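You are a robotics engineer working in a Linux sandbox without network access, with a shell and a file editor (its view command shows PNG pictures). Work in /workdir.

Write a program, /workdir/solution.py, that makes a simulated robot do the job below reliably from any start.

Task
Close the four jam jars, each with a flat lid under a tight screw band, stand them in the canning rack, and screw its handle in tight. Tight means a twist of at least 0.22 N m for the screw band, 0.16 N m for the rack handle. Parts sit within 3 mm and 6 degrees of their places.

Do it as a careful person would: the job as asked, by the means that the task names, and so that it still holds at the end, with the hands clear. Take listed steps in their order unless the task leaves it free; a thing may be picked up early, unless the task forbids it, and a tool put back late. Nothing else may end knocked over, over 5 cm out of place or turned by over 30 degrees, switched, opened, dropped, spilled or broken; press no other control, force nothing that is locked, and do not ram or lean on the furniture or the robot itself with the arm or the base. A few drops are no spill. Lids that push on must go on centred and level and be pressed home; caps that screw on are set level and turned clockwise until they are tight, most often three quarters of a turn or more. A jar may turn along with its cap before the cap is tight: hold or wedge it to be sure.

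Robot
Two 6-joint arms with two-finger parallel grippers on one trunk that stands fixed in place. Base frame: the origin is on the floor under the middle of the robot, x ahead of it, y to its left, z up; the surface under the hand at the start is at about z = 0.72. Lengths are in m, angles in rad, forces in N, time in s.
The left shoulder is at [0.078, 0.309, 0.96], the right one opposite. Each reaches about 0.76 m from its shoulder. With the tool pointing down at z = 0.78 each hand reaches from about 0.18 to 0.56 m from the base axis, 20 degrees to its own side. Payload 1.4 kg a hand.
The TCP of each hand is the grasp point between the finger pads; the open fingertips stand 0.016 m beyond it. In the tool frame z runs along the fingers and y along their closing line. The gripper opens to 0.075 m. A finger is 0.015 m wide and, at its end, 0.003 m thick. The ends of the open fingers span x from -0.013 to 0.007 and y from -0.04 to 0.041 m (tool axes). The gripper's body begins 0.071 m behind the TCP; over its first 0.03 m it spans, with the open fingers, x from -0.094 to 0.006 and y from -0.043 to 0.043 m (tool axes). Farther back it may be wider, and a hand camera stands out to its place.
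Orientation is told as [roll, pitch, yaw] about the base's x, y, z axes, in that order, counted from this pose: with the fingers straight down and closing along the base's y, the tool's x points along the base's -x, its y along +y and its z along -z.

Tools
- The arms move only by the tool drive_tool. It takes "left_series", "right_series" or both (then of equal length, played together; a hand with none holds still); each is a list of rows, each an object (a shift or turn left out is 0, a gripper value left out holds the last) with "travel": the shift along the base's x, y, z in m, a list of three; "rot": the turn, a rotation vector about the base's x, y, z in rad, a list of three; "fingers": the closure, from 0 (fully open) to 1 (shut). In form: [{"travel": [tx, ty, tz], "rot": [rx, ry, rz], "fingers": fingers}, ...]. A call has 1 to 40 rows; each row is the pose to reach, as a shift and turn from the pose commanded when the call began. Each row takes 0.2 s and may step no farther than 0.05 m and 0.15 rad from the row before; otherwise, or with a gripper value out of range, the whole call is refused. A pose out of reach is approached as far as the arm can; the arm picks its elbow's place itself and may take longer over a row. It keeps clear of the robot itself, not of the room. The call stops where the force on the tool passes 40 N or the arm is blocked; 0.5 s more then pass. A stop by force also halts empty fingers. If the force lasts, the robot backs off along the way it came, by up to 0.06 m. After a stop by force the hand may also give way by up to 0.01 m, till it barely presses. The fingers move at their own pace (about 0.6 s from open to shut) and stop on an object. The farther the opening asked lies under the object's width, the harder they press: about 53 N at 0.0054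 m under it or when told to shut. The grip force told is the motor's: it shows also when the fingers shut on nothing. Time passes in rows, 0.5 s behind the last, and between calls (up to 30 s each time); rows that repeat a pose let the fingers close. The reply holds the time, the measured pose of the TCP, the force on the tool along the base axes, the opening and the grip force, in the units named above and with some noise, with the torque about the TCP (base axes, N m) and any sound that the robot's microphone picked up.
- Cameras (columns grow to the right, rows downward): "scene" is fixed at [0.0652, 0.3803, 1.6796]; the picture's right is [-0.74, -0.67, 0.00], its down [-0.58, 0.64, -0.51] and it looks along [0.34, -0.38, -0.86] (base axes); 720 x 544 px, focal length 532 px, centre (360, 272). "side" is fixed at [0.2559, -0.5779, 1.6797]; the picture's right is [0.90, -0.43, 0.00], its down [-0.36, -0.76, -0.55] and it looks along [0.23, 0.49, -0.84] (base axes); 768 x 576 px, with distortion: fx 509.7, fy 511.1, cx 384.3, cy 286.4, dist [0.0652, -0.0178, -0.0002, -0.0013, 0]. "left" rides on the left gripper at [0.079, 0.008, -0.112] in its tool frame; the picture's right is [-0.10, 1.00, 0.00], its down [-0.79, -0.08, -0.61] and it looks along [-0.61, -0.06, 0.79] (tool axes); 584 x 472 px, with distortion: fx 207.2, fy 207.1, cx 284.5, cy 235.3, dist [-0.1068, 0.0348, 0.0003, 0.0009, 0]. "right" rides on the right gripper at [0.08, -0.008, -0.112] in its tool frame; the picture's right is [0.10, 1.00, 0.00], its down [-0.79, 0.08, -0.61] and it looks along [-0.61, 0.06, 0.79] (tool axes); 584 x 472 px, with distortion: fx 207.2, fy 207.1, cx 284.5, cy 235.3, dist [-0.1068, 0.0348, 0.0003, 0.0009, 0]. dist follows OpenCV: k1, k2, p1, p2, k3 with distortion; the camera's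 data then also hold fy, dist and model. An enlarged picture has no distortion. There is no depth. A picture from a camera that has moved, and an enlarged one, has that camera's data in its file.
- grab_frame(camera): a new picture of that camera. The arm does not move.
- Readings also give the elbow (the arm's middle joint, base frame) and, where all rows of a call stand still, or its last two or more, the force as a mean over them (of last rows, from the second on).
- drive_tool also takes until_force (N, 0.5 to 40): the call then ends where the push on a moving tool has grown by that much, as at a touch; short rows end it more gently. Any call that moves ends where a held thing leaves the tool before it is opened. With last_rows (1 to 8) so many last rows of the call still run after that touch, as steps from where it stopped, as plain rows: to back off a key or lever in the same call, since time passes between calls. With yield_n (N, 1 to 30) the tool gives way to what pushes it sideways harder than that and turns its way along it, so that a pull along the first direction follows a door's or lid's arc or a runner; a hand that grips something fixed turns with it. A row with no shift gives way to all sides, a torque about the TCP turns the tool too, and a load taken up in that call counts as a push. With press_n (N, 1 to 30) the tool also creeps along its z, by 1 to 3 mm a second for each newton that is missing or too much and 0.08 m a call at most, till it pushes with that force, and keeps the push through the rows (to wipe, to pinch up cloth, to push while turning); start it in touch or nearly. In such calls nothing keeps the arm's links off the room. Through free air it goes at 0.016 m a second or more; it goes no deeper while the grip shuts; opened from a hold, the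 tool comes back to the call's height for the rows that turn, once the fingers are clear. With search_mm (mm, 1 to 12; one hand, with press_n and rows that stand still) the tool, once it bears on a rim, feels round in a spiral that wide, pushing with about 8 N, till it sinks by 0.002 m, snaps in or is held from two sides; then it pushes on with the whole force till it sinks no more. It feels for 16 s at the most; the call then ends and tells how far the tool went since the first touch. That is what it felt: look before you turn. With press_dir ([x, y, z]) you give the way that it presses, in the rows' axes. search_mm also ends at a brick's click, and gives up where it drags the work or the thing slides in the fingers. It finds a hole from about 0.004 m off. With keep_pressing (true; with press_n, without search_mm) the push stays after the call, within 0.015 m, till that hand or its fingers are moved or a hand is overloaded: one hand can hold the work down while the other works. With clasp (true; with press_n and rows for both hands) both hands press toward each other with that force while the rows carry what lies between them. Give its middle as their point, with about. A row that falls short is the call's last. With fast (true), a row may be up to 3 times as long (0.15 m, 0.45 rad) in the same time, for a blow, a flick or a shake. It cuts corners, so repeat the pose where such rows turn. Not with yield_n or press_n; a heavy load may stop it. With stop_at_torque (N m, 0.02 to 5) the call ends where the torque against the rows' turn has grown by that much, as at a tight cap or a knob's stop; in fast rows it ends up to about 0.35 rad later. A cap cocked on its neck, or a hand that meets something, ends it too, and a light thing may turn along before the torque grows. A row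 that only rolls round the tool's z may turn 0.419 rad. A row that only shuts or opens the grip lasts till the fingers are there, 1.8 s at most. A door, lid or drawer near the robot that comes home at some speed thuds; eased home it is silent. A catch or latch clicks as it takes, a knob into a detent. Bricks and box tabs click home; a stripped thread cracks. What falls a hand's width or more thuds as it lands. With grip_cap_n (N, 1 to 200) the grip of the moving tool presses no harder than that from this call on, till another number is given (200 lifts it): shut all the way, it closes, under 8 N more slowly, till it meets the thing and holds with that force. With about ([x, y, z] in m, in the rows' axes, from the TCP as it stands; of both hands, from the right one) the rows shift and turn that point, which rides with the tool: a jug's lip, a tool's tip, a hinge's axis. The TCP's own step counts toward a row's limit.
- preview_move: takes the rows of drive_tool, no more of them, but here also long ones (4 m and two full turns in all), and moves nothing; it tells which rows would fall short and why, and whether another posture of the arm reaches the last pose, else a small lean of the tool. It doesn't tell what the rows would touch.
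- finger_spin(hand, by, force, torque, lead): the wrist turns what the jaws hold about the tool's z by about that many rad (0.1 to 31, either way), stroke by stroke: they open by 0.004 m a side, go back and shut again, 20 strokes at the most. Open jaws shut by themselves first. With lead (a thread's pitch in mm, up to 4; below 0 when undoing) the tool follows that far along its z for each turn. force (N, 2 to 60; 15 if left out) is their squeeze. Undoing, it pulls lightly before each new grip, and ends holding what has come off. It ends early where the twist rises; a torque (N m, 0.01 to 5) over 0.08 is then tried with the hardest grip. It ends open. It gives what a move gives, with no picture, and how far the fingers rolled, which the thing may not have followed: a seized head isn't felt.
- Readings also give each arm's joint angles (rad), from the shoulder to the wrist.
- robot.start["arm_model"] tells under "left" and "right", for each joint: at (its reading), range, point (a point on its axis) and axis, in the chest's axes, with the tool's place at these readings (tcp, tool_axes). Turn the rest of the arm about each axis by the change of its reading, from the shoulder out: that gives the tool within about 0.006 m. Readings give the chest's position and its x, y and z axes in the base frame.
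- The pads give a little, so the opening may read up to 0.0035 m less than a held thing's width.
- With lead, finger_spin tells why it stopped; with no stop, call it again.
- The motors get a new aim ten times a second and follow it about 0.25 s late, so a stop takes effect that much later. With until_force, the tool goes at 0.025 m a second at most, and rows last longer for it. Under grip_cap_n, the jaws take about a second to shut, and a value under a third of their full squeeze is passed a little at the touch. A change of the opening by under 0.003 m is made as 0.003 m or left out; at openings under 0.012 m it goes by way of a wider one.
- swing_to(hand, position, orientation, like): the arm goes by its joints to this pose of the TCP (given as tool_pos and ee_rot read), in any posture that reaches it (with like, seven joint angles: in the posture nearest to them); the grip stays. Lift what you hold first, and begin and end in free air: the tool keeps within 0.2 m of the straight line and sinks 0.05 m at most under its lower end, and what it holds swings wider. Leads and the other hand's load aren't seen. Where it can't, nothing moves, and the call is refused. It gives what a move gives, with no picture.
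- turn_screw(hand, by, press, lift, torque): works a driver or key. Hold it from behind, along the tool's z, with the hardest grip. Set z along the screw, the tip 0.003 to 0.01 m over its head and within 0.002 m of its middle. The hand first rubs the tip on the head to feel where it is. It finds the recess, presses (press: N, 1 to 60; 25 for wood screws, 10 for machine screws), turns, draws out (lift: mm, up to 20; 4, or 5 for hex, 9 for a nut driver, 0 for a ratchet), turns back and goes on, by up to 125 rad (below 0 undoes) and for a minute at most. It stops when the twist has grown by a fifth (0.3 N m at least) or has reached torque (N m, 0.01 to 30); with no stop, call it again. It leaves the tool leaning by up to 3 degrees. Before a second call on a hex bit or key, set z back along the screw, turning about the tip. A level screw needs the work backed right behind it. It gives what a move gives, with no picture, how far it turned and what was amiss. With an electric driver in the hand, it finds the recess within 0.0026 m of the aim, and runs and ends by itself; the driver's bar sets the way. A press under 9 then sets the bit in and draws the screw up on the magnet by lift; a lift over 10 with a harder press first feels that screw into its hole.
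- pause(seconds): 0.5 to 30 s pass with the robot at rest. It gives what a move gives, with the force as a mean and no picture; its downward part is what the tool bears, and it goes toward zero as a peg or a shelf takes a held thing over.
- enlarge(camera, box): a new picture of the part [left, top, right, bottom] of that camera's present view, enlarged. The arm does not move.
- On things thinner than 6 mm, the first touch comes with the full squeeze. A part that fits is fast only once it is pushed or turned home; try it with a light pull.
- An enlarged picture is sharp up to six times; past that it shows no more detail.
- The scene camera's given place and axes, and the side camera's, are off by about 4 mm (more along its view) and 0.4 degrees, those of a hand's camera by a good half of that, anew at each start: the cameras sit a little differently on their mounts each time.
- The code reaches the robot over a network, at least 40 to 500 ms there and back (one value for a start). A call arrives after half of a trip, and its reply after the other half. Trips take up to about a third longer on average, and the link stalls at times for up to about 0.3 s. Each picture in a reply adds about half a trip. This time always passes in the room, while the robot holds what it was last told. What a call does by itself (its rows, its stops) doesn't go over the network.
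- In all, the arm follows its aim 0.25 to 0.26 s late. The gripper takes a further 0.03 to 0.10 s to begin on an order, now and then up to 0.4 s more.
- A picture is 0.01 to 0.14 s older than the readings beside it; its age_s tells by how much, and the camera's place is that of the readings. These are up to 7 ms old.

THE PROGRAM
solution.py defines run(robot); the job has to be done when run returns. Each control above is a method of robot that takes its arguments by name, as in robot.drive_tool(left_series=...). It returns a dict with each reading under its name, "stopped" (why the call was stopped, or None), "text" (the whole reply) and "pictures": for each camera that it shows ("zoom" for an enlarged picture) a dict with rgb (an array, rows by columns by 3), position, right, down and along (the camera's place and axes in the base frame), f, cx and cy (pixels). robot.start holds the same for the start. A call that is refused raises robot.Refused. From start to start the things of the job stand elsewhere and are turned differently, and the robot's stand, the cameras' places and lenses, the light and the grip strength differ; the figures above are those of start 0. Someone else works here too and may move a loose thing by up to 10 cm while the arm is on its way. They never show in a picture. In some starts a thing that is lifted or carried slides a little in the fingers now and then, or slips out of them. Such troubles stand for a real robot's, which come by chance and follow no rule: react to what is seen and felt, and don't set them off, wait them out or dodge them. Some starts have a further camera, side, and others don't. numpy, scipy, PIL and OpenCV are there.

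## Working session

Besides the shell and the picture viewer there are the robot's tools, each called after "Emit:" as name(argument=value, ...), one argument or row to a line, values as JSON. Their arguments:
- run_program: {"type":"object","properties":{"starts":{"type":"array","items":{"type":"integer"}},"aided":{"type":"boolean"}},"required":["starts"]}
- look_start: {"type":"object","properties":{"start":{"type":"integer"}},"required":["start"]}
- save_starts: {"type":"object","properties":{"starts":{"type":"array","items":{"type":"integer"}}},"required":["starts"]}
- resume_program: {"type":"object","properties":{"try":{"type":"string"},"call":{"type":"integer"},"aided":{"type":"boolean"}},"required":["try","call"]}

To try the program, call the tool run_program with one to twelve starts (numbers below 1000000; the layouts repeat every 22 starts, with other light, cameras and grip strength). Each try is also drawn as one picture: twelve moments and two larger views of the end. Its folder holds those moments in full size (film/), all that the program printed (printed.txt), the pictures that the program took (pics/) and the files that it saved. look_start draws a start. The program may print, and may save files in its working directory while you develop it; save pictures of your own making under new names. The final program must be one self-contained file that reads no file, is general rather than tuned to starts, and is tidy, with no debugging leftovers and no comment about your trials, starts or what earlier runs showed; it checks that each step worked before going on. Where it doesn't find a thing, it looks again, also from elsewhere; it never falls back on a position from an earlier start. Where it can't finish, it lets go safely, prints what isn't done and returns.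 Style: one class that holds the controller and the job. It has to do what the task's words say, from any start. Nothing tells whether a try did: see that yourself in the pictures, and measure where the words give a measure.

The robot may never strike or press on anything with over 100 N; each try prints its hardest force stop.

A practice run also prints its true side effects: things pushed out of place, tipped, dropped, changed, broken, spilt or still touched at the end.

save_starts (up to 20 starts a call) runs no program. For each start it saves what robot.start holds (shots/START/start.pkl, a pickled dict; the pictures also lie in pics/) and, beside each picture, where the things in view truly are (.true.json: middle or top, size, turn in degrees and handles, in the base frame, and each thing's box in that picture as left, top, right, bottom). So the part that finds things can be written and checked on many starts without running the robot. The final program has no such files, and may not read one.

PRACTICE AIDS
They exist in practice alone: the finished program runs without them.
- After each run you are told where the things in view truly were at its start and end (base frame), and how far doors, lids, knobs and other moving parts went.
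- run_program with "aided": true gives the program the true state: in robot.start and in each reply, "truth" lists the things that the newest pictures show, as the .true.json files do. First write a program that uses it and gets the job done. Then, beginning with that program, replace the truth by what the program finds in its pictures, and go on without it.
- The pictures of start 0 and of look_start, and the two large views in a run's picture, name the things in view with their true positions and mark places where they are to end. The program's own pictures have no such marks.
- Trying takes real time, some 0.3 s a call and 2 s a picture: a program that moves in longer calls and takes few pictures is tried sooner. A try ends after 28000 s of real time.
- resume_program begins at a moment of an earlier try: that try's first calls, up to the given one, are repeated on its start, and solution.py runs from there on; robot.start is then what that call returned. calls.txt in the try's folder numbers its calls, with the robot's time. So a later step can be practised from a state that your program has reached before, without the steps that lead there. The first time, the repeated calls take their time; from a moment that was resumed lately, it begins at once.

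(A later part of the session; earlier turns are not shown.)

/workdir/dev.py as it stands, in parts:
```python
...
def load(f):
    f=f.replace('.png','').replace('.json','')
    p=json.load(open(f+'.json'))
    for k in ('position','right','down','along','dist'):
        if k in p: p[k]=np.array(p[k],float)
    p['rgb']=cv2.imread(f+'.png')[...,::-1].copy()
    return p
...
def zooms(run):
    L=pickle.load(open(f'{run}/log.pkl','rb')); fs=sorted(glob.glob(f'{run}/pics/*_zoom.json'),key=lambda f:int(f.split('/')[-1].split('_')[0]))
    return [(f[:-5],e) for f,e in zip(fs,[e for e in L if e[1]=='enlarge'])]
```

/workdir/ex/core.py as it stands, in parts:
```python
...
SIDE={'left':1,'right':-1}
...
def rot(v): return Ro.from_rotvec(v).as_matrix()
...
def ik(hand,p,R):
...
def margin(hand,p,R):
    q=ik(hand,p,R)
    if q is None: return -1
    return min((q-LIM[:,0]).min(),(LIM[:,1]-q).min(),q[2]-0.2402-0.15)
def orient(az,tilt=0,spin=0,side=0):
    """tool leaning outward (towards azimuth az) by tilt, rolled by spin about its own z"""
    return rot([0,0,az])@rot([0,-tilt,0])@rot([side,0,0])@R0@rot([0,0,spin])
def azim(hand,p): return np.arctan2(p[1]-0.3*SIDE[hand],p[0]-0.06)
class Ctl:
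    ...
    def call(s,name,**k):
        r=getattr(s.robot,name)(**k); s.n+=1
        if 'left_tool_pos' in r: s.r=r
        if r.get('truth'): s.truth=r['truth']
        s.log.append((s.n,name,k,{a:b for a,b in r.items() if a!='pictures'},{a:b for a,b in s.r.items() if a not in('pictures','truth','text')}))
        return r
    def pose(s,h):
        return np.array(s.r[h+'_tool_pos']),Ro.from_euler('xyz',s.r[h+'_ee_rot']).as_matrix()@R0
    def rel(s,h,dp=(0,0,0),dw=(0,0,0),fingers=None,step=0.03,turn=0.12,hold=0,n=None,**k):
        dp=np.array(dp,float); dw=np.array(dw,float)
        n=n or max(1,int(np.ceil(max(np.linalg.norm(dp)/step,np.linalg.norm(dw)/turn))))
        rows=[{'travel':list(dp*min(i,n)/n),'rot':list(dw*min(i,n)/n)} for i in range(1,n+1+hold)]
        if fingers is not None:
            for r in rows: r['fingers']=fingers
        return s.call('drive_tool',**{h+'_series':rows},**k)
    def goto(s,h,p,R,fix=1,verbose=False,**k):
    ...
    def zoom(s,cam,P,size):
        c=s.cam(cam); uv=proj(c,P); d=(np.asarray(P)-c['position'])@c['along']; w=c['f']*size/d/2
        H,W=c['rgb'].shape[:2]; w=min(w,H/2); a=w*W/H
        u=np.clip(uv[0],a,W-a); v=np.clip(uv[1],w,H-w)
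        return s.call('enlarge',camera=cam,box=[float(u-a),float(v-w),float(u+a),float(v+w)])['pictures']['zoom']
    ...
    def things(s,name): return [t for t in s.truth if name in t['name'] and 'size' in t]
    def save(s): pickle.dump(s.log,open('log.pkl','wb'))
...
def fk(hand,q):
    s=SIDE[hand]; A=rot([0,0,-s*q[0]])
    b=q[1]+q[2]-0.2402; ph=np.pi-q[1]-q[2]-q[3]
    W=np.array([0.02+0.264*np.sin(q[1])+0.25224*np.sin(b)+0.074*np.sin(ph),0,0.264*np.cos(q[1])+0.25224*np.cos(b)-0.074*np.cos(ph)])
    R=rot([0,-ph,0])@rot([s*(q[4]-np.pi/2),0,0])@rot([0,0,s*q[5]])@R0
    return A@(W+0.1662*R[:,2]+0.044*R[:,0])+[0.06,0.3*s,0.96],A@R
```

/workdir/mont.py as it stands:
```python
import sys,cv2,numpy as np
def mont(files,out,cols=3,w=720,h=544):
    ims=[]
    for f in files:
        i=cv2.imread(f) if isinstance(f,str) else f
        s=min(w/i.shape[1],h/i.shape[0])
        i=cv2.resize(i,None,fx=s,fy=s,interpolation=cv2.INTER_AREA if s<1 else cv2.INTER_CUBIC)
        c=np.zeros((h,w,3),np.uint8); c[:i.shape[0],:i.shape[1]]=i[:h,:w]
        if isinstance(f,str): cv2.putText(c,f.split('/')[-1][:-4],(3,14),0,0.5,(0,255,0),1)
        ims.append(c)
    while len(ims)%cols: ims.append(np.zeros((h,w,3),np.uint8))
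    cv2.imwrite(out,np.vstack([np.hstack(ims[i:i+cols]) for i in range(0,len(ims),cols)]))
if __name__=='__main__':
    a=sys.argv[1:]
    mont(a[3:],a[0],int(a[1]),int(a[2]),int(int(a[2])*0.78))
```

```bash
cd /workdir
cat > ex/aid11.py <<'E'
X=np.array([0.0015,0.0381,-0.0433,0.0703,0.0293,-0.0442,-0.0022,-0.0012,-0.0031,-0.0013,0.0037,0.0004,0.0062,0.0014,-0.0007])
def toread(h,p,R): return fk(h,ik(h,np.array(p)-X[12:],R)-X[:6])
def totrue(h,p,R):
    a,b=fk(h,ik(h,p,R)+X[:6]); return a+X[12:],b
class A(Ctl):
    h='right'
    def to(s,p,R,**k): return s.goto(s.h,*toread(s.h,p,R),**k)
    def true(s): return totrue(s.h,*s.pose(s.h))
    def near(s,name,p): return min(s.things(name),key=lambda t:np.linalg.norm(np.array(t['centre'])-p))
    def show(s,tag,*ts):
        r=s.r;h=s.h
        print(tag,'|',s.n,r['stopped'] or '',s.true()[0],'F',r[h+'_ft_force'],'T',r[h+'_ft_torque'],r[h+'_finger_gap'],r[h+'_gripper_force'],'q6',r[h+'_joint angles'][-1],[(t['centre'],t['yaw'],t['tilt']) for t in [s.near(*t) for t in ts]],[l for l in r['text'].split('\n') if not l.startswith(('left','right_','chest','clock','right joints'))])
    def grip(s,f,**k): return s.call('drive_tool',**{s.h+'_series':[{'fingers':f}]},**k)
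    def pics(s,p,size=0.13,hand=True):
        if hand: s.zoom(s.h,p,size)
        s.zoom('side',p,0.16); s.zoom('scene',p,0.16); s.call('grab_frame',camera='scene')
E
cat > ex/e2.py <<'E'
def run(robot):
    c=A(robot); h='right'
    try:
        j=np.array([0.642,-0.417,0.769]); R=orient(azim(h,j),0.7); g=j+[0,0,0.008]
        c.to(g-0.06*R[:,2]+[0,0,0.06],R,fix=0); c.to(g-0.06*R[:,2],R); c.pics(j); c.to(g,R,step=0.015); c.show('at jar',('jar',j))
        c.grip(1,grip_cap_n=30); c.show('grip',('jar',j)); c.pics(j)
        c.to(g+[0,0,0.07],R,fix=0); c.show('lift',('jar',j))
        w=np.array([0.33,-0.22,0.753]); R=orient(azim(h,w),0.7)
        c.to(w+[0,0,0.09],R,fix=0); c.show('over',('strawberry',w)); c.to(w+[0,0,0.018],R); c.show('over',('strawberry',w))
        c.rel(h,[0,0,-0.025],step=0.004,until_force=4); c.show('down',('strawberry',w))
        c.grip(0); c.rel(h,-0.05*R[:,2]); c.show('free',('strawberry',w)); w=np.array(c.near('strawberry',w)['centre'])
        c.rel(h,[0,0,0.06])
        l=np.array([0.553,-0.405,0.747]); R=orient(azim(h,l),0.2); g=l+[0,0,-0.003]-0.016*R[:,2]
        c.to(g+[0,0,0.10],R,fix=0); c.to(g-0.035*R[:,2],R,fingers=0.1); c.pics(l); c.to(g,R,step=0.01,fix=2); c.show('at lid',('lid',l))
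        c.grip(1,grip_cap_n=12); c.show('grip',('lid',l)); c.pics(l)
        c.to(g+[0,0,0.1],R,fix=0); c.show('lift',('lid',l))
        R=orient(azim(h,w),0.2); top=w+[0,0,0.033]
        c.to(top+[0,0,0.06],R,fix=0);c.to(top+[0,0,0.03],R); c.pics(top)
        for dz in (0.010,0.006,0.006):
            c.rel(h,top+[0,0,dz]-c.near('lid',top)['centre']); c.show('servo',('lid',top))
        c.pics(top)
        c.rel(h,[0,0,-0.015],step=0.003,until_force=3); c.show('down',('lid',top),('strawberry',w))
        c.grip(0.15); c.show('open',('lid',top)); c.rel(h,[0,0,0.035]); c.show('free',('lid',top),('strawberry',w)); c.pics(top)
        b=np.array([0.39,-0.378,0.727]); R=orient(azim(h,b)); g=b+[0,0,0.013]
        c.to(g+[0,0,0.11],R,fix=0,fingers=0); c.to(g+[0,0,0.035],R); c.pics(b); c.to(g,R,step=0.01,fix=2); c.show('at band',('band',b))
        c.grip(1,grip_cap_n=25); c.show('grip',('band',b))
        c.to(g+[0,0,0.12],R,fix=0); c.show('lift',('band',b))
        R=orient(azim(h,w),0,-1.6)
        c.to(top+[0,0,0.06],R,fix=0);c.to(top+[0,0,0.04],R); c.pics(top)
        for dz in (0.016,0.014,0.014):
            c.rel(h,top+[0,0,dz]-c.near('band',top)['centre']); c.show('servo',('band',top))
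        c.pics(top)
        c.rel(h,[0,0,-0.025],step=0.003,until_force=4); c.show('down',('band',top),('lid',top),('strawberry',w)); c.pics(top)
        for i in range(8):
            c.rel(h,dw=0.4*c.pose(h)[1][:,2],turn=0.1,press_n=5); c.show('turn',('band',top),('strawberry',w))
        c.pics(top)
        c.grip(0.05); c.rel(h,dw=-1.6*c.pose(h)[1][:,2]);c.rel(h,dw=-1.6*c.pose(h)[1][:,2]); c.show('back',('band',top),('strawberry',w))
        c.grip(1,grip_cap_n=200)
        for i in range(8):
            c.rel(h,dw=0.4*c.pose(h)[1][:,2],turn=0.1,press_n=5 if i<4 else 25); c.show('turn',('band',top),('strawberry',w))
        c.grip(0.05); c.rel(h,[0,0,0.035]); c.pics(top)
    finally: c.save()
E
cat ex/core.py ex/aid11.py ex/e2.py > solution.py
```

```text
(no output)
```

Emit:
run_program(
  starts=[11],
  aided=true,
)

```text
start 11: the program ran to its end; ended at 113 s after 120 calls; force stops 1, the hardest at 40 N; side effects: none; picture: runs/005_start11/film.png
truly, at the start (base frame, m): canning rack middle [0.508, -0.079, 0.737], turned -90.0 degrees; strawberry jam jar middle [0.685, 0.016, 0.753], turned -5.0 degrees; flat lid middle [0.558, 0.155, 0.747], turned -90.0 degrees; strawberry jam jar middle [0.642, 0.329, 0.769], turned 94.0 degrees; flat lid middle [0.558, 0.235, 0.747], turned -90.0 degrees; strawberry jam jar middle [0.695, -0.331, 0.769], turned 64.0 degrees; flat lid middle [0.563, -0.326, 0.747], turned -98.0 degrees; strawberry jam jar middle [0.642, -0.417, 0.769], turned -58.0 degrees; flat lid middle [0.553, -0.405, 0.747], turned -98.0 degrees; screw band middle [0.458, 0.099, 0.743], turned 127.0 degrees; screw band middle [0.411, 0.297, 0.738], turned -143.0 degrees; screw band middle [0.439, -0.29, 0.743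], turned 92.0 degrees; screw band middle [0.39, -0.378, 0.727], turned -170.0 degrees; rack handle middle [0.609, -0.493, 0.749], turned -75.0 degrees; jam jar board middle [0.558, -0.401, 0.733], turned -98.0 degrees; jam jar board middle [0.563, 0.23, 0.732], turned -90.0 degrees
truly, at the end (base frame, m): canning rack middle [0.508, -0.079, 0.737], turned -90.0 degrees; strawberry jam jar middle [0.685, 0.016, 0.753], turned -5.0 degrees; flat lid middle [0.558, 0.155, 0.747], turned -90.0 degrees; strawberry jam jar middle [0.642, 0.329, 0.769], turned 94.0 degrees; flat lid middle [0.558, 0.235, 0.747], turned -90.0 degrees; strawberry jam jar middle [0.695, -0.331, 0.769], turned 64.0 degrees; flat lid middle [0.563, -0.326, 0.747], turned -98.0 degrees; strawberry jam jar middle [0.361, -0.124, 0.753], turned -43.0 degrees; flat lid middle [0.545, -0.416, 0.747], turned -75.0 degrees; screw band middle [0.458, 0.099, 0.743], turned 127.0 degrees; screw band middle [0.411, 0.297, 0.738], turned -143.0 degrees; screw band middle [0.439, -0.29, 0.743], turned 92.0 degrees; screw band middle [0.229, -0.208, 0.727], turned -126.0 degrees; rack handle middle [0.614, -0.491, 0.749], turned -2.0 degrees; jam jar board middle [0.558, -0.401, 0.733], turned -98.0 degrees; jam jar board middle [0.563, 0.23, 0.732], turned -90.0 degrees
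49 [([0.277, -0.215, 0.727], -120.0, 180), ([0.354, -0.24, 0.753], -71.0, 0)] []
turn | 97  [ 0.307  -0.2127  0.7711] F [0.1, 2.5, 5.2] T [-0.16, -0.17, 0.13] 0.0 44.5 q6 0.838 [([0.277, -0.215, 0.727], -120.0, 180), ([0.354, -0.24, 0.753], -71.0, 0)] []
turn | 98  [ 0.3101 -0.2061  0.7707] F [-0.8, 3.9, 7.1] T [-0.29, -0.21, 0.1] 0.0 44.3 q6 1.197 [([0.277, -0.215, 0.727], -120.0, 180), ([0.354, -0.24, 0.753], -71.0, 0)] []
back | 105  [ 0.3147 -0.2243  0.7635] F [1.0, -0.1, 0.0] T [-0.01, 0.0, -0.02] 0.0707 0.0 q6 -1.733 [([0.277, -0.215, 0.727], -120.0, 180), ([0.346, -0.153, 0.753], -57.0, 0)] []
turn | 107  [ 0.3078 -0.2228  0.7531] F [-0.1, 0.0, 0.7] T [-0.04, -0.01, 0.07] 0.0 42.2 q6 -1.337 [([0.277, -0.215, 0.727], -120.0, 180), ([0.346, -0.153, 0.753], -57.0, 0)] []
turn | 108  [ 0.3082 -0.2202  0.745 ] F [-1.7, 0.3, 0.7] T [-0.05, 0.0, 0.03] 0.0 42.0 q6 -0.956 [([0.276, -0.214, 0.727], -120.0, 180), ([0.346, -0.153, 0.753], -57.0, 0)] []
turn | 109  [ 0.3029 -0.219   0.7426] F [-4.6, -1.4, 4.8] T [0.16, -0.21, 0.12] 0.0 42.3 q6 -0.593 [([0.276, -0.214, 0.727], -120.0, 180), ([0.346, -0.153, 0.753], -57.0, 0)] []
turn | 110  [ 0.2957 -0.2172  0.7437] F [-4.6, -1.4, 4.9] T [0.17, -0.25, 0.08] 0.0 42.1 q6 -0.248 [([0.259, -0.208, 0.727], -119.0, 180), ([0.347, -0.153, 0.753], -57.0, 0)] []
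turn | 111 stopped in row 4 (right hand): the force on the tool passed its limit at 40 N (the readings are from after the stop); the commanded pose is now the measured one [ 0.2924 -0.2143  0.7399] F [0.0, 0.0, -0.2] T [0.03, 0.03, 0.05] 0.0 0.0 q6 -0.073 [([0.259, -0.208, 0.727], -119.0, 180), ([0.347, -0.153, 0.753], -57.0, 0)] ['stops so far: 1, the hardest at 40 N', 'stopped in row 4 (right hand): the force on the tool passed its limit at 40 N (the readings are from after the stop); the commanded pose is now the measured one']
turn | 112  [ 0.2944 -0.2087  0.7311] F [0.1, -1.7, 12.2] T [-0.11, -0.05, 0.04] 0.0 0.0 q6 0.278 [([0.259, -0.208, 0.727], -119.0, 180), ([0.347, -0.153, 0.753], -57.0, 0)] ['stops so far: 1, the hardest at 40 N']
turn | 113  [ 0.2959 -0.206   0.7295] F [2.3, -2.8, 20.4] T [-0.18, 0.03, 0.06] 0.0 0.6 q6 0.62 [([0.259, -0.208, 0.727], -119.0, 180), ([0.347, -0.153, 0.753], -57.0, 0)] ['stops so far: 1, the hardest at 40 N']
turn | 114  [ 0.2961 -0.2052  0.7288] F [4.0, -6.9, 24.6] T [-0.18, 0.03, 0.07] 0.0002 0.9 q6 0.974 [([0.259, -0.208, 0.727], -119.0, 180), ([0.347, -0.153, 0.753], -57.0, 0)] ['stops so far: 1, the hardest at 40 N']
```

```bash
cd /workdir; cat runs/005_start11/printed.txt | tr -d '()' | sed 's/, /,/g; s/\[\]//'
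```

```text
at jar | 9  [ 0.6409 -0.4177  0.7763] F [-3.4,-0.8,0.3] T [-0.05,-0.02,-0.01] 0.075 0.2 q6 0.04 [[0.643,-0.416,0.769],-56.0,0] 
grip | 10  [ 0.6424 -0.4189  0.7773] F [-1.7,1.1,-0.1] T [-0.03,-0.05,-0.05] 0.0554 27.4 q6 0.037 [[0.644,-0.408,0.769],-56.0,0] 
lift | 15  [ 0.6248 -0.413   0.8082] F [0.5,-0.7,-4.0] T [-0.04,-0.02,0.04] 0.0554 27.3 q6 0.04 [[0.624,-0.404,0.796],-56.0,5] 
over | 16  [ 0.337  -0.2232  0.8661] F [2.7,-1.4,-2.6] T [0.04,-0.07,0.05] 0.0554 27.2 q6 0.021 [[0.334,-0.222,0.846],-28.0,3] 
over | 18  [ 0.3279 -0.2201  0.7698] F [0.2,-0.6,-0.6] T [-0.02,0.08,0.04] 0.0554 26.7 q6 0.047 [[0.325,-0.221,0.756],-28.0,1] 
down | 19 stopped in row 3 right hand: the force on the tool changed by as much as was asked; the commanded pose now lies on the row's line,as far along as the tool got [ 0.3296 -0.2196  0.7662] F [-0.5,-0.8,1.1] T [0.03,0.08,0.02] 0.0554 27.2 q6 0.047 [[0.327,-0.22,0.753],-28.0,1] ["stopped in row 3 right hand: the force on the tool changed by as much as was asked; the commanded pose now lies on the row's line,as far along as the tool got"]
free | 21  [ 0.3245 -0.2216  0.7722] F [0.8,-0.2,-2.8] T [0.0,0.02,0.02] 0.075 0.1 q6 0.047 [[0.327,-0.22,0.753],-28.0,0] ["right hand out of reach,approached as far as the arm can: row 1 row 1: the arm would meet the robot's body; short by 0.015 m and 0.0 rad"]
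at lid | 32  [ 0.552  -0.4063  0.7601] F [-6.2,0.8,0.2] T [-0.01,-0.02,-0.01] 0.067 0.0 q6 0.04 [[0.548,-0.408,0.748],-74.0,7] 
grip | 33  [ 0.5521 -0.4101  0.761 ] F [-1.6,0.0,0.8] T [-0.05,0.01,0.0] 0.0 29.2 q6 0.04 [[0.545,-0.416,0.747],-75.0,0] 
lift | 38  [ 0.5464 -0.4035  0.8445] F [1.2,0.4,0.0] T [-0.01,-0.02,-0.01] 0.0 28.8 q6 0.04 [[0.545,-0.416,0.747],-75.0,0] 
servo | 46  [ 0.1846 -0.1547  0.8475] F [3.5,1.7,0.2] T [0.04,0.07,0.05] 0.0 29.1 q6 0.623 [[0.563,-0.326,0.747],-98.0,0] ["right hand out of reach,approached as far as the arm can: row 6 row 6: the arm would meet the robot's body; short by 0.012 m and 0.0 rad"]
servo | 47  [ 0.1842 -0.1551  0.8473] F [1.3,0.3,-0.1] T [0.03,0.04,0.0] 0.0 28.6 q6 0.623 [[0.563,-0.326,0.747],-98.0,0] ["right hand out of reach,approached as far as the arm can: row 1 row 1: the arm would meet the robot's body; short by 0.029 m and 0.0 rad"]
servo | 48  [ 0.1842 -0.1552  0.8473] F [1.8,0.2,-0.7] T [0.01,0.03,0.05] 0.0 28.6 q6 0.623 [[0.563,-0.326,0.747],-98.0,0] ["right hand out of reach,approached as far as the arm can: row 1 row 1: the arm would meet the robot's body; short by 0.03 m and 0.0 rad"]
down | 53  [ 0.1826 -0.1557  0.8463] F [0.8,-0.1,0.8] T [0.03,0.01,0.01] 0.0 29.3 q6 0.625 [[0.563,-0.326,0.747],-98.0,0,[0.352,-0.24,0.753],-81.0,0] ["right hand out of reach,approached as far as the arm can: row 2 row 2: the arm would meet the robot's body; short by 0.004 m and 0.0 rad"]
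open | 54  [ 0.1822 -0.157   0.8456] F [1.0,0.3,-0.8] T [0.02,0.06,0.02] 0.0639 0.1 q6 0.627 [[0.563,-0.326,0.747],-98.0,0] 
free | 55  [ 0.1809 -0.1594  0.8784] F [-0.1,-1.2,-1.7] T [0.05,-0.04,0.0] 0.0639 0.1 q6 0.623 [[0.563,-0.326,0.747],-98.0,0,[0.352,-0.24,0.753],-81.0,0] 
at band | 69  [ 0.3901 -0.3785  0.7444] F [0.4,0.6,11.6] T [-0.28,0.19,-0.01] 0.0748 0.1 q6 0.035 [[0.39,-0.378,0.728],-170.0,1] 
grip | 70  [ 0.3942 -0.372   0.742 ] F [-0.4,0.1,10.3] T [0.09,0.04,0.01] 0.006 23.6 q6 0.035 [[0.391,-0.383,0.727],-178.0,0] 
lift | 71  [ 0.3786 -0.3784  0.8356] F [-0.2,0.1,-1.0] T [0.04,-0.06,0.0] 0.006 23.9 q6 0.033 [[0.374,-0.392,0.817],-178.0,4] 
servo | 79  [ 0.303  -0.2262  0.8167] F [2.5,1.0,-0.7] T [0.02,0.06,0.01] 0.006 23.3 q6 -1.379 [[0.323,-0.221,0.795],-56.0,2] 
servo | 80  [ 0.3031 -0.2264  0.8178] F [-0.6,-0.1,-0.9] T [0.02,0.0,0.0] 0.006 23.4 q6 -1.381 [[0.324,-0.221,0.796],-56.0,2] 
servo | 81  [ 0.3069 -0.2249  0.8222] F [0.6,0.6,-1.9] T [0.02,-0.04,-0.01] 0.006 23.6 q6 -1.381 [[0.328,-0.219,0.8],-56.0,2] 
down | 86 stopped in row 8 right hand: the force on the tool changed by as much as was asked; the commanded pose now lies on the row's line,as far along as the tool got [ 0.3131 -0.2213  0.8148] F [0.1,-0.8,-0.3] T [0.03,0.02,-0.01] 0.006 23.3 q6 -1.379 [[0.335,-0.216,0.794],-56.0,4,[0.563,-0.326,0.747],-98.0,0,[0.352,-0.24,0.753],-81.0,0] ["stopped in row 8 right hand: the force on the tool changed by as much as was asked; the commanded pose now lies on the row's line,as far along as the tool got"]
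turn | 91  [ 0.3168 -0.2188  0.8113] F [-2.2,1.6,4.5] T [-0.12,-0.02,0.0] 0.0058 22.8 q6 -1.018 [[0.34,-0.221,0.794],-78.0,8,[0.352,-0.24,0.753],-81.0,0] 
turn | 92  [ 0.3103 -0.2239  0.8027] F [-2.3,-0.7,-0.8] T [0.03,-0.08,0.05] 0.006 24.0 q6 -0.661 [[0.331,-0.234,0.791],-102.0,20,[0.354,-0.239,0.753],-71.0,0] 
turn | 93 stopped in row 3 right hand: the held thing left the tool; the commanded pose is now the measured one [ 0.31   -0.2242  0.7976] F [0.6,1.4,0.1] T [0.01,-0.02,-0.02] 0.0 44.3 q6 -0.539 [[0.277,-0.219,0.741],-124.0,147,[0.354,-0.24,0.753],-71.0,0] ['stopped in row 3 right hand: the held thing left the tool; the commanded pose is now the measured one']
turn | 94  [ 0.3064 -0.2239  0.7887] F [-1.4,-0.6,1.1] T [0.03,0.02,-0.02] 0.0 44.6 q6 -0.195 [[0.277,-0.215,0.727],-120.0,180,[0.354,-0.24,0.753],-71.0,0] 
turn | 95  [ 0.3078 -0.2228  0.7774] F [-1.4,0.2,0.6] T [-0.01,-0.01,0.06] 0.0 44.6 q6 0.147 [[0.277,-0.215,0.727],-120.0,180,[0.354,-0.24,0.753],-71.0,0] 
turn | 96  [ 0.3108 -0.2154  0.7749] F [0.1,1.9,5.5] T [-0.09,-0.09,0.06] 0.0 44.6 q6 0.49 [[0.277,-0.215,0.727],-120.0,180,[0.354,-0.24,0.753],-71.0,0] 
turn | 97  [ 0.307  -0.2127  0.7711] F [0.1,2.5,5.2] T [-0.16,-0.17,0.13] 0.0 44.5 q6 0.838 [[0.277,-0.215,0.727],-120.0,180,[0.354,-0.24,0.753],-71.0,0] 
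turn | 98  [ 0.3101 -0.2061  0.7707] F [-0.8,3.9,7.1] T [-0.29,-0.21,0.1] 0.0 44.3 q6 1.197 [[0.277,-0.215,0.727],-120.0,180,[0.354,-0.24,0.753],-71.0,0] 
back | 105  [ 0.3147 -0.2243  0.7635] F [1.0,-0.1,0.0] T [-0.01,0.0,-0.02] 0.0707 0.0 q6 -1.733 [[0.277,-0.215,0.727],-120.0,180,[0.346,-0.153,0.753],-57.0,0] 
turn | 107  [ 0.3078 -0.2228  0.7531] F [-0.1,0.0,0.7] T [-0.04,-0.01,0.07] 0.0 42.2 q6 -1.337 [[0.277,-0.215,0.727],-120.0,180,[0.346,-0.153,0.753],-57.0,0] 
turn | 108  [ 0.3082 -0.2202  0.745 ] F [-1.7,0.3,0.7] T [-0.05,0.0,0.03] 0.0 42.0 q6 -0.956 [[0.276,-0.214,0.727],-120.0,180,[0.346,-0.153,0.753],-57.0,0] 
turn | 109  [ 0.3029 -0.219   0.7426] F [-4.6,-1.4,4.8] T [0.16,-0.21,0.12] 0.0 42.3 q6 -0.593 [[0.276,-0.214,0.727],-120.0,180,[0.346,-0.153,0.753],-57.0,0] 
turn | 110  [ 0.2957 -0.2172  0.7437] F [-4.6,-1.4,4.9] T [0.17,-0.25,0.08] 0.0 42.1 q6 -0.248 [[0.259,-0.208,0.727],-119.0,180,[0.347,-0.153,0.753],-57.0,0] 
turn | 111 stopped in row 4 right hand: the force on the tool passed its limit at 40 N the readings are from after the stop; the commanded pose is now the measured one [ 0.2924 -0.2143  0.7399] F [0.0,0.0,-0.2] T [0.03,0.03,0.05] 0.0 0.0 q6 -0.073 [[0.259,-0.208,0.727],-119.0,180,[0.347,-0.153,0.753],-57.0,0] ['stops so far: 1,the hardest at 40 N','stopped in row 4 right hand: the force on the tool passed its limit at 40 N the readings are from after the stop; the commanded pose is now the measured one']
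turn | 112  [ 0.2944 -0.2087  0.7311] F [0.1,-1.7,12.2] T [-0.11,-0.05,0.04] 0.0 0.0 q6 0.278 [[0.259,-0.208,0.727],-119.0,180,[0.347,-0.153,0.753],-57.0,0] ['stops so far: 1,the hardest at 40 N']
turn | 113  [ 0.2959 -0.206   0.7295] F [2.3,-2.8,20.4] T [-0.18,0.03,0.06] 0.0 0.6 q6 0.62 [[0.259,-0.208,0.727],-119.0,180,[0.347,-0.153,0.753],-57.0,0] ['stops so far: 1,the hardest at 40 N']
turn | 114  [ 0.2961 -0.2052  0.7288] F [4.0,-6.9,24.6] T [-0.18,0.03,0.07] 0.0002 0.9 q6 0.974 [[0.259,-0.208,0.727],-119.0,180,[0.347,-0.153,0.753],-57.0,0] ['stops so far: 1,the hardest at 40 N']
```

```bash
cd /workdir
python3 - <<'E'
from dev import *
from mont import mont
Z=zooms('runs/005_start11')
fs=[f+'.png' for f,e in Z if e[2]['camera']=='right']
print(fs)
mont([fs[i] for i in (0,1,2,7,8,9)],'v/m.png',3,584,472)
E
```

```text
['runs/005_start11/pics/005_zoom.png', 'runs/005_start11/pics/012_zoom.png', 'runs/005_start11/pics/029_zoom.png', 'runs/005_start11/pics/038_zoom.png', 'runs/005_start11/pics/047_zoom.png', 'runs/005_start11/pics/054_zoom.png', 'runs/005_start11/pics/061_zoom.png', 'runs/005_start11/pics/069_zoom.png', 'runs/005_start11/pics/083_zoom.png', 'runs/005_start11/pics/090_zoom.png', 'runs/005_start11/pics/095_zoom.png', 'runs/005_start11/pics/109_zoom.png', 'runs/005_start11/pics/130_zoom.png']
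```

View /workdir/v/m.png

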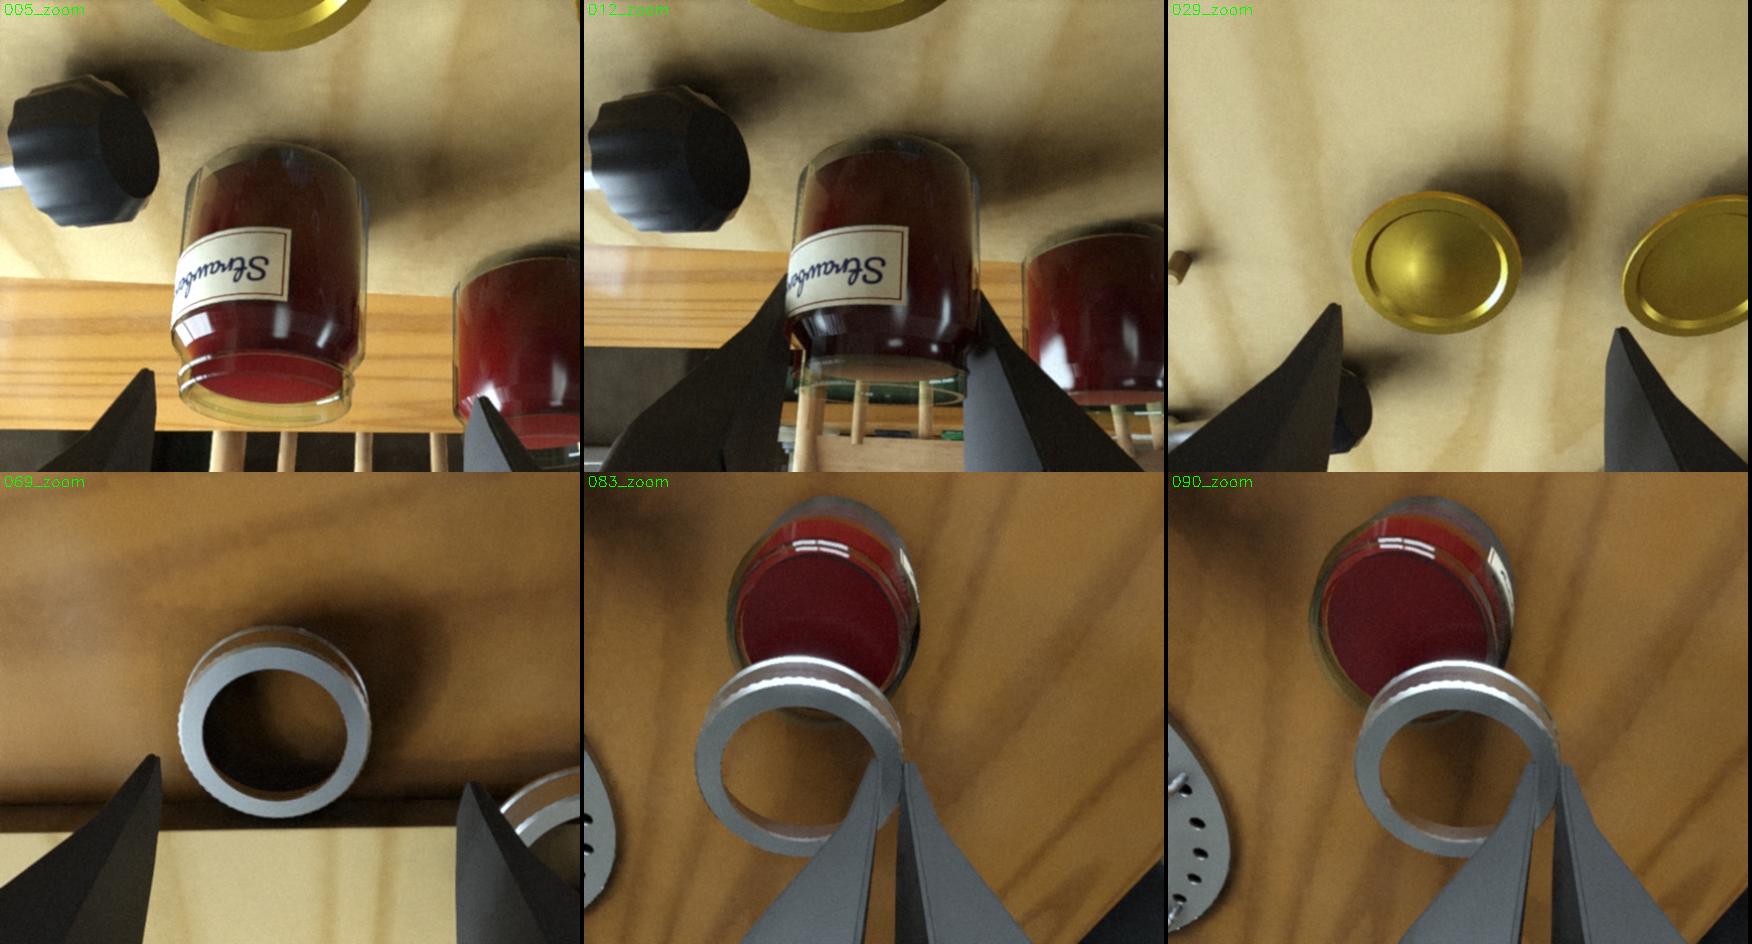

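```bash
cd /workdir; cat > ex/e3.py <<'E'
def run(robot):
    c=Ctl(robot); rng=np.random.default_rng(1); out=[]
    try:
        for h in SIDE: c.goto(h,[0.22,0.5*SIDE[h],0.93],orient(0.9*SIDE[h]),fix=0)
        c.call('grab_frame',camera='scene'); c.call('grab_frame',camera='side')
        for h in SIDE:
            bs=[t for t in c.things('band') if t['centre'][1]*SIDE[h]>0.03 and t['tilt']<3]
            b=np.array(min(bs,key=lambda t:np.hypot(t['centre'][0],t['centre'][1]-0.3*SIDE[h]))['centre']); R=orient(azim(h,b),0.06)
            g=b+[0,0,0.015]+0.025*R[:,1]
            c.goto(h,g+[0,0,0.1],R,fix=0,fingers=0.45); c.goto(h,g+[0,0,0.02],R); c.goto(h,g,R,until_force=5,fix=0)
            c.call('drive_tool',**{h+'_series':[{'fingers':1}]}); print(h,c.r[h+'_finger_gap'])
            c.goto(h,g+[0,0,0.15],R,fix=0); c.call('grab_frame',camera=h)
            k=0; q0=ik(h,*c.pose(h))
            while k<60:
                az=rng.uniform(-0.85,0.5)*SIDE[h]; r=rng.uniform(0.27,0.68); p=np.array([0.06+r*np.cos(az),0.3*SIDE[h]+r*np.sin(az),rng.uniform(0.87,0.93)])
                R=orient(az,rng.uniform(-0.1,0.85),rng.uniform(-1.7,1.7),rng.uniform(-0.6,0.6)*(k%2))
                if margin(h,p,R)<0.1 or p[0]<0.33 or p[0]>0.66 or abs(ik(h,p,R)[5]-q0[5])>1.8: continue
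                r=c.goto(h,p,R,fix=0,step=0.045,turn=0.14,hold=1); k+=1; q0=ik(h,*c.pose(h))
                t=min(c.things('band'),key=lambda t:np.linalg.norm(np.array(t['centre'])-p))
                out.append((h,c.pose(h),c.r[h+'_joint angles'],t,c.r[h+'_ft_force']))
            c.goto(h,[0.3,0.45*SIDE[h],0.9],orient(0.6*SIDE[h]),fix=0)
    finally: pickle.dump(out,open('out.pkl','wb'))
E
cat ex/core.py ex/e3.py > solution.py
```

```text
(no output)
```

Emit:
run_program(
  starts=[11,15,19],
  aided=true,
)

```text
start 11: the program ran to its end; ended at 341 s after 140 calls; force stops 0; side effects: jj band0 is still touched; jj band3 is still touched; picture: runs/006_start11/film.png
truly, at the start (base frame, m): canning rack middle [0.508, -0.079, 0.737], turned -90.0 degrees; strawberry jam jar middle [0.685, 0.016, 0.753], turned -5.0 degrees; flat lid middle [0.558, 0.155, 0.747], turned -90.0 degrees; strawberry jam jar middle [0.642, 0.329, 0.769], turned 94.0 degrees; flat lid middle [0.558, 0.235, 0.747], turned -90.0 degrees; strawberry jam jar middle [0.695, -0.331, 0.769], turned 64.0 degrees; flat lid middle [0.563, -0.326, 0.747], turned -98.0 degrees; strawberry jam jar middle [0.642, -0.417, 0.769], turned -58.0 degrees; flat lid middle [0.553, -0.405, 0.747], turned -98.0 degrees; screw band middle [0.458, 0.099, 0.743], turned 127.0 degrees; screw band middle [0.411, 0.297, 0.738], turned -143.0 degrees; screw band middle [0.439, -0.29, 0.743], turned 92.0 degrees; screw band middle [0.39, -0.378, 0.727], turned -170.0 degrees; rack handle middle [0.609, -0.493, 0.749], turned -75.0 degrees; jam jar board middle [0.558, -0.401, 0.733], turned -98.0 degrees; jam jar board middle [0.563, 0.23, 0.732], turned -90.0 degrees
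truly, at the end (base frame, m): canning rack middle [0.508, -0.079, 0.737], turned -90.0 degrees; strawberry jam jar middle [0.685, 0.016, 0.753], turned -5.0 degrees; flat lid middle [0.558, 0.155, 0.747], turned -90.0 degrees; strawberry jam jar middle [0.642, 0.329, 0.769], turned 94.0 degrees; flat lid middle [0.558, 0.235, 0.747], turned -90.0 degrees; strawberry jam jar middle [0.695, -0.331, 0.769], turned 64.0 degrees; flat lid middle [0.563, -0.326, 0.747], turned -98.0 degrees; strawberry jam jar middle [0.642, -0.417, 0.769], turned -58.0 degrees; flat lid middle [0.553, -0.405, 0.747], turned -98.0 degrees; screw band middle [0.32, 0.42, 0.882], turned -171.0 degrees; screw band middle [0.411, 0.297, 0.738], turned -143.0 degrees; screw band middle [0.439, -0.29, 0.743], turned 92.0 degrees; screw band middle [0.296, -0.461, 0.878], turned 174.0 degrees; rack handle middle [0.602, -0.495, 0.749], turned -152.0 degrees; jam jar board middle [0.558, -0.401, 0.733], turned -98.0 degrees; jam jar board middle [0.563, 0.23, 0.732], turned -90.0 degrees
left 0.0073
right 0.0075

start 15: the program ran to its end; ended at 340 s after 140 calls; force stops 0; side effects: jj band3 is still touched; picture: runs/006_start15/film.png
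truly, at the start (base frame, m): canning rack middle [0.541, -0.047, 0.737], turned 0.0 degrees; strawberry jam jar middle [0.707, -0.099, 0.753], turned 178.0 degrees; flat lid middle [0.545, 0.153, 0.747], turned -92.0 degrees; strawberry jam jar middle [0.669, 0.211, 0.769], turned -129.0 degrees; flat lid middle [0.548, 0.233, 0.747], turned -92.0 degrees; strawberry jam jar middle [0.656, -0.272, 0.769], turned -15.0 degrees; flat lid middle [0.553, -0.262, 0.747], turned -85.0 degrees; strawberry jam jar middle [0.66, -0.36, 0.769], turned -111.0 degrees; flat lid middle [0.561, -0.342, 0.747], turned -85.0 degrees; screw band middle [0.441, 0.104, 0.743], turned -81.0 degrees; screw band middle [0.47, 0.261, 0.743], turned -17.0 degrees; screw band middle [0.458, -0.462, 0.743], turned -127.0 degrees; screw band middle [0.469, -0.253, 0.743], turned -137.0 degrees; rack handle middle [0.545, -0.425, 0.749], turned -121.0 degrees; yellow t-shirt middle [0.571, -0.701, 0.752], its own corners (two of the hem, then the upper outer ends) [[0.484, -0.709, 0.722], [0.557, -0.696, 0.721], [0.617, -0.8, 0.721], [0.513, -0.625, 0.721]], the middle of its top edge [0.659, -0.724, 0.722], 21% lying open; jam jar board middle [0.565, -0.337, 0.733], turned -85.0 degrees
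truly, at the end (base frame, m): canning rack middle [0.541, -0.047, 0.737], turned 0.0 degrees; strawberry jam jar middle [0.707, -0.099, 0.753], turned 178.0 degrees; flat lid middle [0.545, 0.153, 0.747], turned -92.0 degrees; strawberry jam jar middle [0.669, 0.211, 0.769], turned -129.0 degrees; flat lid middle [0.548, 0.233, 0.747], turned -92.0 degrees; strawberry jam jar middle [0.656, -0.272, 0.769], turned -15.0 degrees; flat lid middle [0.553, -0.262, 0.747], turned -85.0 degrees; strawberry jam jar middle [0.66, -0.36, 0.769], turned -111.0 degrees; flat lid middle [0.561, -0.342, 0.747], turned -85.0 degrees; screw band middle [0.444, 0.047, 0.727], turned 79.0 degrees; screw band middle [0.39, 0.029, 0.727], turned -53.0 degrees; screw band middle [0.458, -0.462, 0.743], turned -127.0 degrees; screw band middle [0.293, -0.469, 0.878], turned -177.0 degrees; rack handle middle [0.549, -0.428, 0.749], turned -48.0 degrees; jam jar board middle [0.552, 0.227, 0.732], turned -92.0 degrees; jam jar board middle [0.565, -0.337, 0.733], turned -85.0 degrees
left 0.0072
  goto left 0 err mm [  98.6 -345.1   -7.1] deg [ 12.2916 -19.1956 -70.4946] stopped in row 4 (left hand): the held thing left the tool; the commanded pose is now the measured one [0.2, -0.8, 0.0] [0.0, -0.03, 0.03]
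right 0.007

start 19: the program ran to its end; ended at 360 s after 140 calls; force stops 0; side effects: jj band3 is still touched; picture: runs/006_start19/film.png
truly, at the start (base frame, m): canning rack middle [0.513, -0.06, 0.737], turned -90.0 degrees; strawberry jam jar middle [0.67, -0.004, 0.753], turned 96.0 degrees; flat lid middle [0.526, 0.132, 0.747], turned -97.0 degrees; strawberry jam jar middle [0.616, 0.239, 0.769], turned -23.0 degrees; flat lid middle [0.537, 0.212, 0.747], turned -97.0 degrees; strawberry jam jar middle [0.421, -0.245, 0.769], turned -173.0 degrees; flat lid middle [0.541, -0.265, 0.747], turned -81.0 degrees; strawberry jam jar middle [0.637, -0.364, 0.769], turned -90.0 degrees; flat lid middle [0.554, -0.343, 0.747], turned -81.0 degrees; screw band middle [0.42, 0.094, 0.743], turned 157.0 degrees; screw band middle [0.462, 0.277, 0.743], turned -48.0 degrees; screw band middle [0.474, -0.331, 0.743], turned 102.0 degrees; screw band middle [0.377, -0.335, 0.727], turned -122.0 degrees; rack handle middle [0.553, -0.442, 0.749], turned -24.0 degrees; yellow t-shirt middle [0.571, -0.701, 0.752], its own corners (two of the hem, then the upper outer ends) [[0.484, -0.709, 0.722], [0.557, -0.696, 0.721], [0.617, -0.8, 0.721], [0.513, -0.625, 0.721]], the middle of its top edge [0.659, -0.724, 0.722], 21% lying open; jam jar board middle [0.541, 0.206, 0.732], turned -97.0 degrees
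truly, at the end (base frame, m): canning rack middle [0.513, -0.06, 0.737], turned -90.0 degrees; strawberry jam jar middle [0.67, -0.004, 0.753], turned 96.0 degrees; flat lid middle [0.526, 0.132, 0.747], turned -97.0 degrees; strawberry jam jar middle [0.625, 0.17, 0.769], turned -22.0 degrees; flat lid middle [0.537, 0.212, 0.747], turned -97.0 degrees; strawberry jam jar middle [0.421, -0.245, 0.769], turned -173.0 degrees; flat lid middle [0.541, -0.265, 0.747], turned -81.0 degrees; strawberry jam jar middle [0.637, -0.364, 0.769], turned -90.0 degrees; flat lid middle [0.554, -0.343, 0.747], turned -81.0 degrees; screw band middle [0.42, 0.094, 0.743], turned 157.0 degrees; screw band middle [0.717, 0.027, 0.727], turned -165.0 degrees; screw band middle [0.474, -0.331, 0.743], turned 102.0 degrees; screw band middle [0.298, -0.464, 0.878], turned -147.0 degrees; rack handle middle [0.553, -0.442, 0.749], turned -24.0 degrees; jam jar board middle [0.558, -0.338, 0.733], turned -81.0 degrees; jam jar board middle [0.541, 0.206, 0.732], turned -97.0 degrees
left 0.007
  goto left 0 err mm [ 2.7478 -0.6814  6.8028] deg [-2.0302 -0.292  -0.6956] stopped in row 10 (left hand): the held thing left the tool; the commanded pose is now the measured one [-0.1, 0.0, 0.0] [0.02, -0.02, 0.0]
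right 0.0072
```

```bash
cd /workdir; ls -l --time-style=full-iso runs/006_start11/{solution.py,printed.txt} | cut -c40-
cat > /tmp/k.py <<'E'
import sys; sys.path[:0]=['/workdir','/workdir/ex']
from dev import *
from core import *
from scipy.optimize import least_squares
np.set_printoptions(precision=2)
def feats(mode,h,p,R,dq):
    q=ik(h,p,R); F=[np.eye(6)[i] for i in range(6)]
    if 'g' in mode: F+=[np.eye(6)[i]*(q[i]-[0,.7,1.4,.7,1.57,0][i]) for i in range(6)]
    if 's' in mode:
        r=np.hypot(p[0]-.06,p[1]-.3*SIDE[h]); F+=[np.eye(6)[1]*(r-.5)*2,np.eye(6)[2]*(np.sin(q[1]+q[2]-.24)-.9),np.eye(6)[3]*np.sin(np.pi-q[1]-q[2]-q[3])]
    if 'b' in mode: F+=[np.eye(6)[i]*np.sign(dq[i]) for i in range(6)]
    if 'q' in mode: F+=[np.eye(6)[i]*(q[i]-[0,.7,1.4,.7,1.57,0][i])**2 for i in range(6)]
    return q,np.array(F)
for s in (11,15,19):
  D=pickle.load(open(f'runs/006_start{s}/out.pkl','rb'))
  for h in SIDE:
    O=[d for d in D if d[0]==h]; Q=np.array([ik(h,*d[1]) for d in O]); dQ=np.diff(Q,axis=0,prepend=Q[:1])
    k=[i for i,d in enumerate(O) if d[3]['centre'][2]>0.8 and i>0]
    if len(k)<25: continue
    for mode in ('','B','g','s','b','gsb','gsbqB'):
        FF=[feats(mode,h,*O[i][1],dQ[i]) for i in k]; n=len(FF[0][1])
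        def res(x):
            r=[]
            for (q,F),i in zip(FF,k):
                p,R=fk(h,q+x[9:]@F); p=p+R@x[:3]
                if 'B' in mode: b=np.array([.06,.3*SIDE[h],.96]); p=rot([x[6],x[7],0])@(p-b)+b+x[3:6]
                r.append((p-O[i][3]['centre'])*1e3)
            return np.r_[np.ravel(r),x[3:]/0.05]
        S=least_squares(res,np.zeros(9+n)); e=S.fun[:3*len(k)].reshape(-1,3)
        print(s,h,len(k),mode,'rms',e.std(0),np.degrees(S.x[9:]) if mode in('g','gsb') else '', (S.x[3:6]*1e3,np.degrees(S.x[6:8])) if 'B' in mode else '')
E
python3 /tmp/k.py
```

```text
7 21:33:44.320580471 +0000 runs/006_start11/printed.txt
7 21:29:44.858690554 +0000 runs/006_start11/solution.py
11 left 59  rms [3.57 5.46 4.74]  
11 left 59 B rms [3.58 1.43 4.32]  (array([14.69, -1.73, -4.44]), array([ 0.1 , -0.05]))
11 left 59 g rms [3.28 1.48 4.35] [ 0.67  1.88 -3.6   5.45  0.67 -0.   -2.1   0.5   0.36 -1.46 -3.02  0.82] 
11 left 59 s rms [3.35 5.52 4.61]  
11 left 59 b rms [3.3  4.19 4.69]  
11 left 59 gsb rms [2.99 1.6  3.96] [ 0.59  0.77 -2.01  1.78  0.68  0.   -1.88  1.6   1.04  3.3  -3.85  0.66  0.72 -4.84  6.84 -0.14 -0.11 -0.07  0.03 -0.02 -0.04] 
11 left 59 gsbqB rms [2.23 1.09 2.43]  (array([ 9.67, -0.57,  8.71]), array([ 0.31, -0.6 ]))
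11 right 59  rms [2.97 6.3  5.02]  
11 right 59 B rms [2.13 1.57 3.71]  (array([15.55,  3.12, -5.6 ]), array([ 0.58, -2.95]))
11 right 59 g rms [2.64 1.63 4.7 ] [ 0.39  2.89 -4.06  4.96 -0.15  0.   -2.38 -0.15  0.27 -1.2  -0.55 -0.69] 
11 right 59 s rms [2.75 6.5  4.03]  
11 right 59 b rms [2.7  4.82 4.73]  
11 right 59 gsb rms [2.67 1.6  2.91] [ 0.4  -1.09  0.52 -1.52 -0.    0.   -2.21 -0.18  0.7   5.35 -4.47 -0.22  5.56 -4.51 10.04 -0.11 -0.12  0.04 -0.05 -0.07  0.01] 
11 right 59 gsbqB rms [1.65 0.84 1.95]  (array([15.02,  2.77, -4.64]), array([ 0.16, -1.31]))
15 left 59  rms [2.51 4.16 6.2 ]  
15 left 59 B rms [2.58 4.1  6.17]  (array([-1.46,  0.85, -4.39]), array([-0.1 , -0.78]))
15 left 59 g rms [2.49 4.07 6.13] [ 0.11 -0.41 -0.62  0.93  0.58  0.    0.33  0.17  0.01 -1.1  -1.04 -0.79] 
15 left 59 s rms [2.43 4.21 6.15]  
15 left 59 b rms [2.59 4.   6.17]  
15 left 59 gsb rms [2.57 3.98 5.98] [ 0.22 -1.22  0.43 -0.89  0.77 -0.    0.29  0.31  0.41  0.49 -1.96  0.22  1.42 -0.54  2.63  0.   -0.11 -0.15  0.06  0.1  -1.26] 
15 left 59 gsbqB rms [2.46 3.98 5.75]  (array([-7.24,  1.25,  6.45]), array([-0.44, -2.39]))
15 right 58  rms [2.11 4.27 3.79]  
15 right 58 B rms [1.83 1.27 3.09]  (array([10.17, -3.5 , -3.52]), array([ 0.46, -1.79]))
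15 right 58 g rms [2.08 1.79 3.63] [-0.43  1.86 -2.55  3.01 -0.96 -0.   -1.58 -0.27  0.12 -0.87 -0.24 -1.49] 
15 right 58 s rms [1.87 4.34 3.41]  
15 right 58 b rms [2.22 3.31 3.61]  
15 right 58 gsb rms [2.05 1.63 2.87] [-0.47 -0.61  0.62 -1.44 -0.8  -0.   -1.36 -0.55  0.26  4.04 -2.48 -0.8   3.58 -4.5   6.79 -0.12 -0.08 -0.01 -0.11 -0.06  0.33] 
15 right 58 gsbqB rms [1.5  0.98 2.36]  (array([13.27, -3.16, -0.85]), array([ 0.26, -0.33]))
19 right 59  rms [2.32 5.15 4.27]  
19 right 59 B rms [2.14 1.38 3.44]  (array([12.29, -2.47, -5.77]), array([ 0.56, -2.1 ]))
19 right 59 g rms [2.46 1.8  4.12] [-0.52  2.32 -3.42  4.17 -1.83  0.   -1.75 -0.47 -0.01 -1.17 -0.63 -1.36] 
19 right 59 s rms [2.08 5.24 3.75]  
19 right 59 b rms [2.35 3.89 4.06]  
19 right 59 gsb rms [2.36 1.62 3.17] [-0.58 -0.66  0.48 -1.19 -1.6   0.   -1.54 -0.85  0.    4.61 -3.51 -0.55  4.28 -5.89  7.95 -0.12 -0.06  0.08 -0.14  0.01  0.31] 
19 right 59 gsbqB rms [1.71 1.03 2.53]  (array([13.21, -2.44, -2.85]), array([ 0.3, -0.8]))
```

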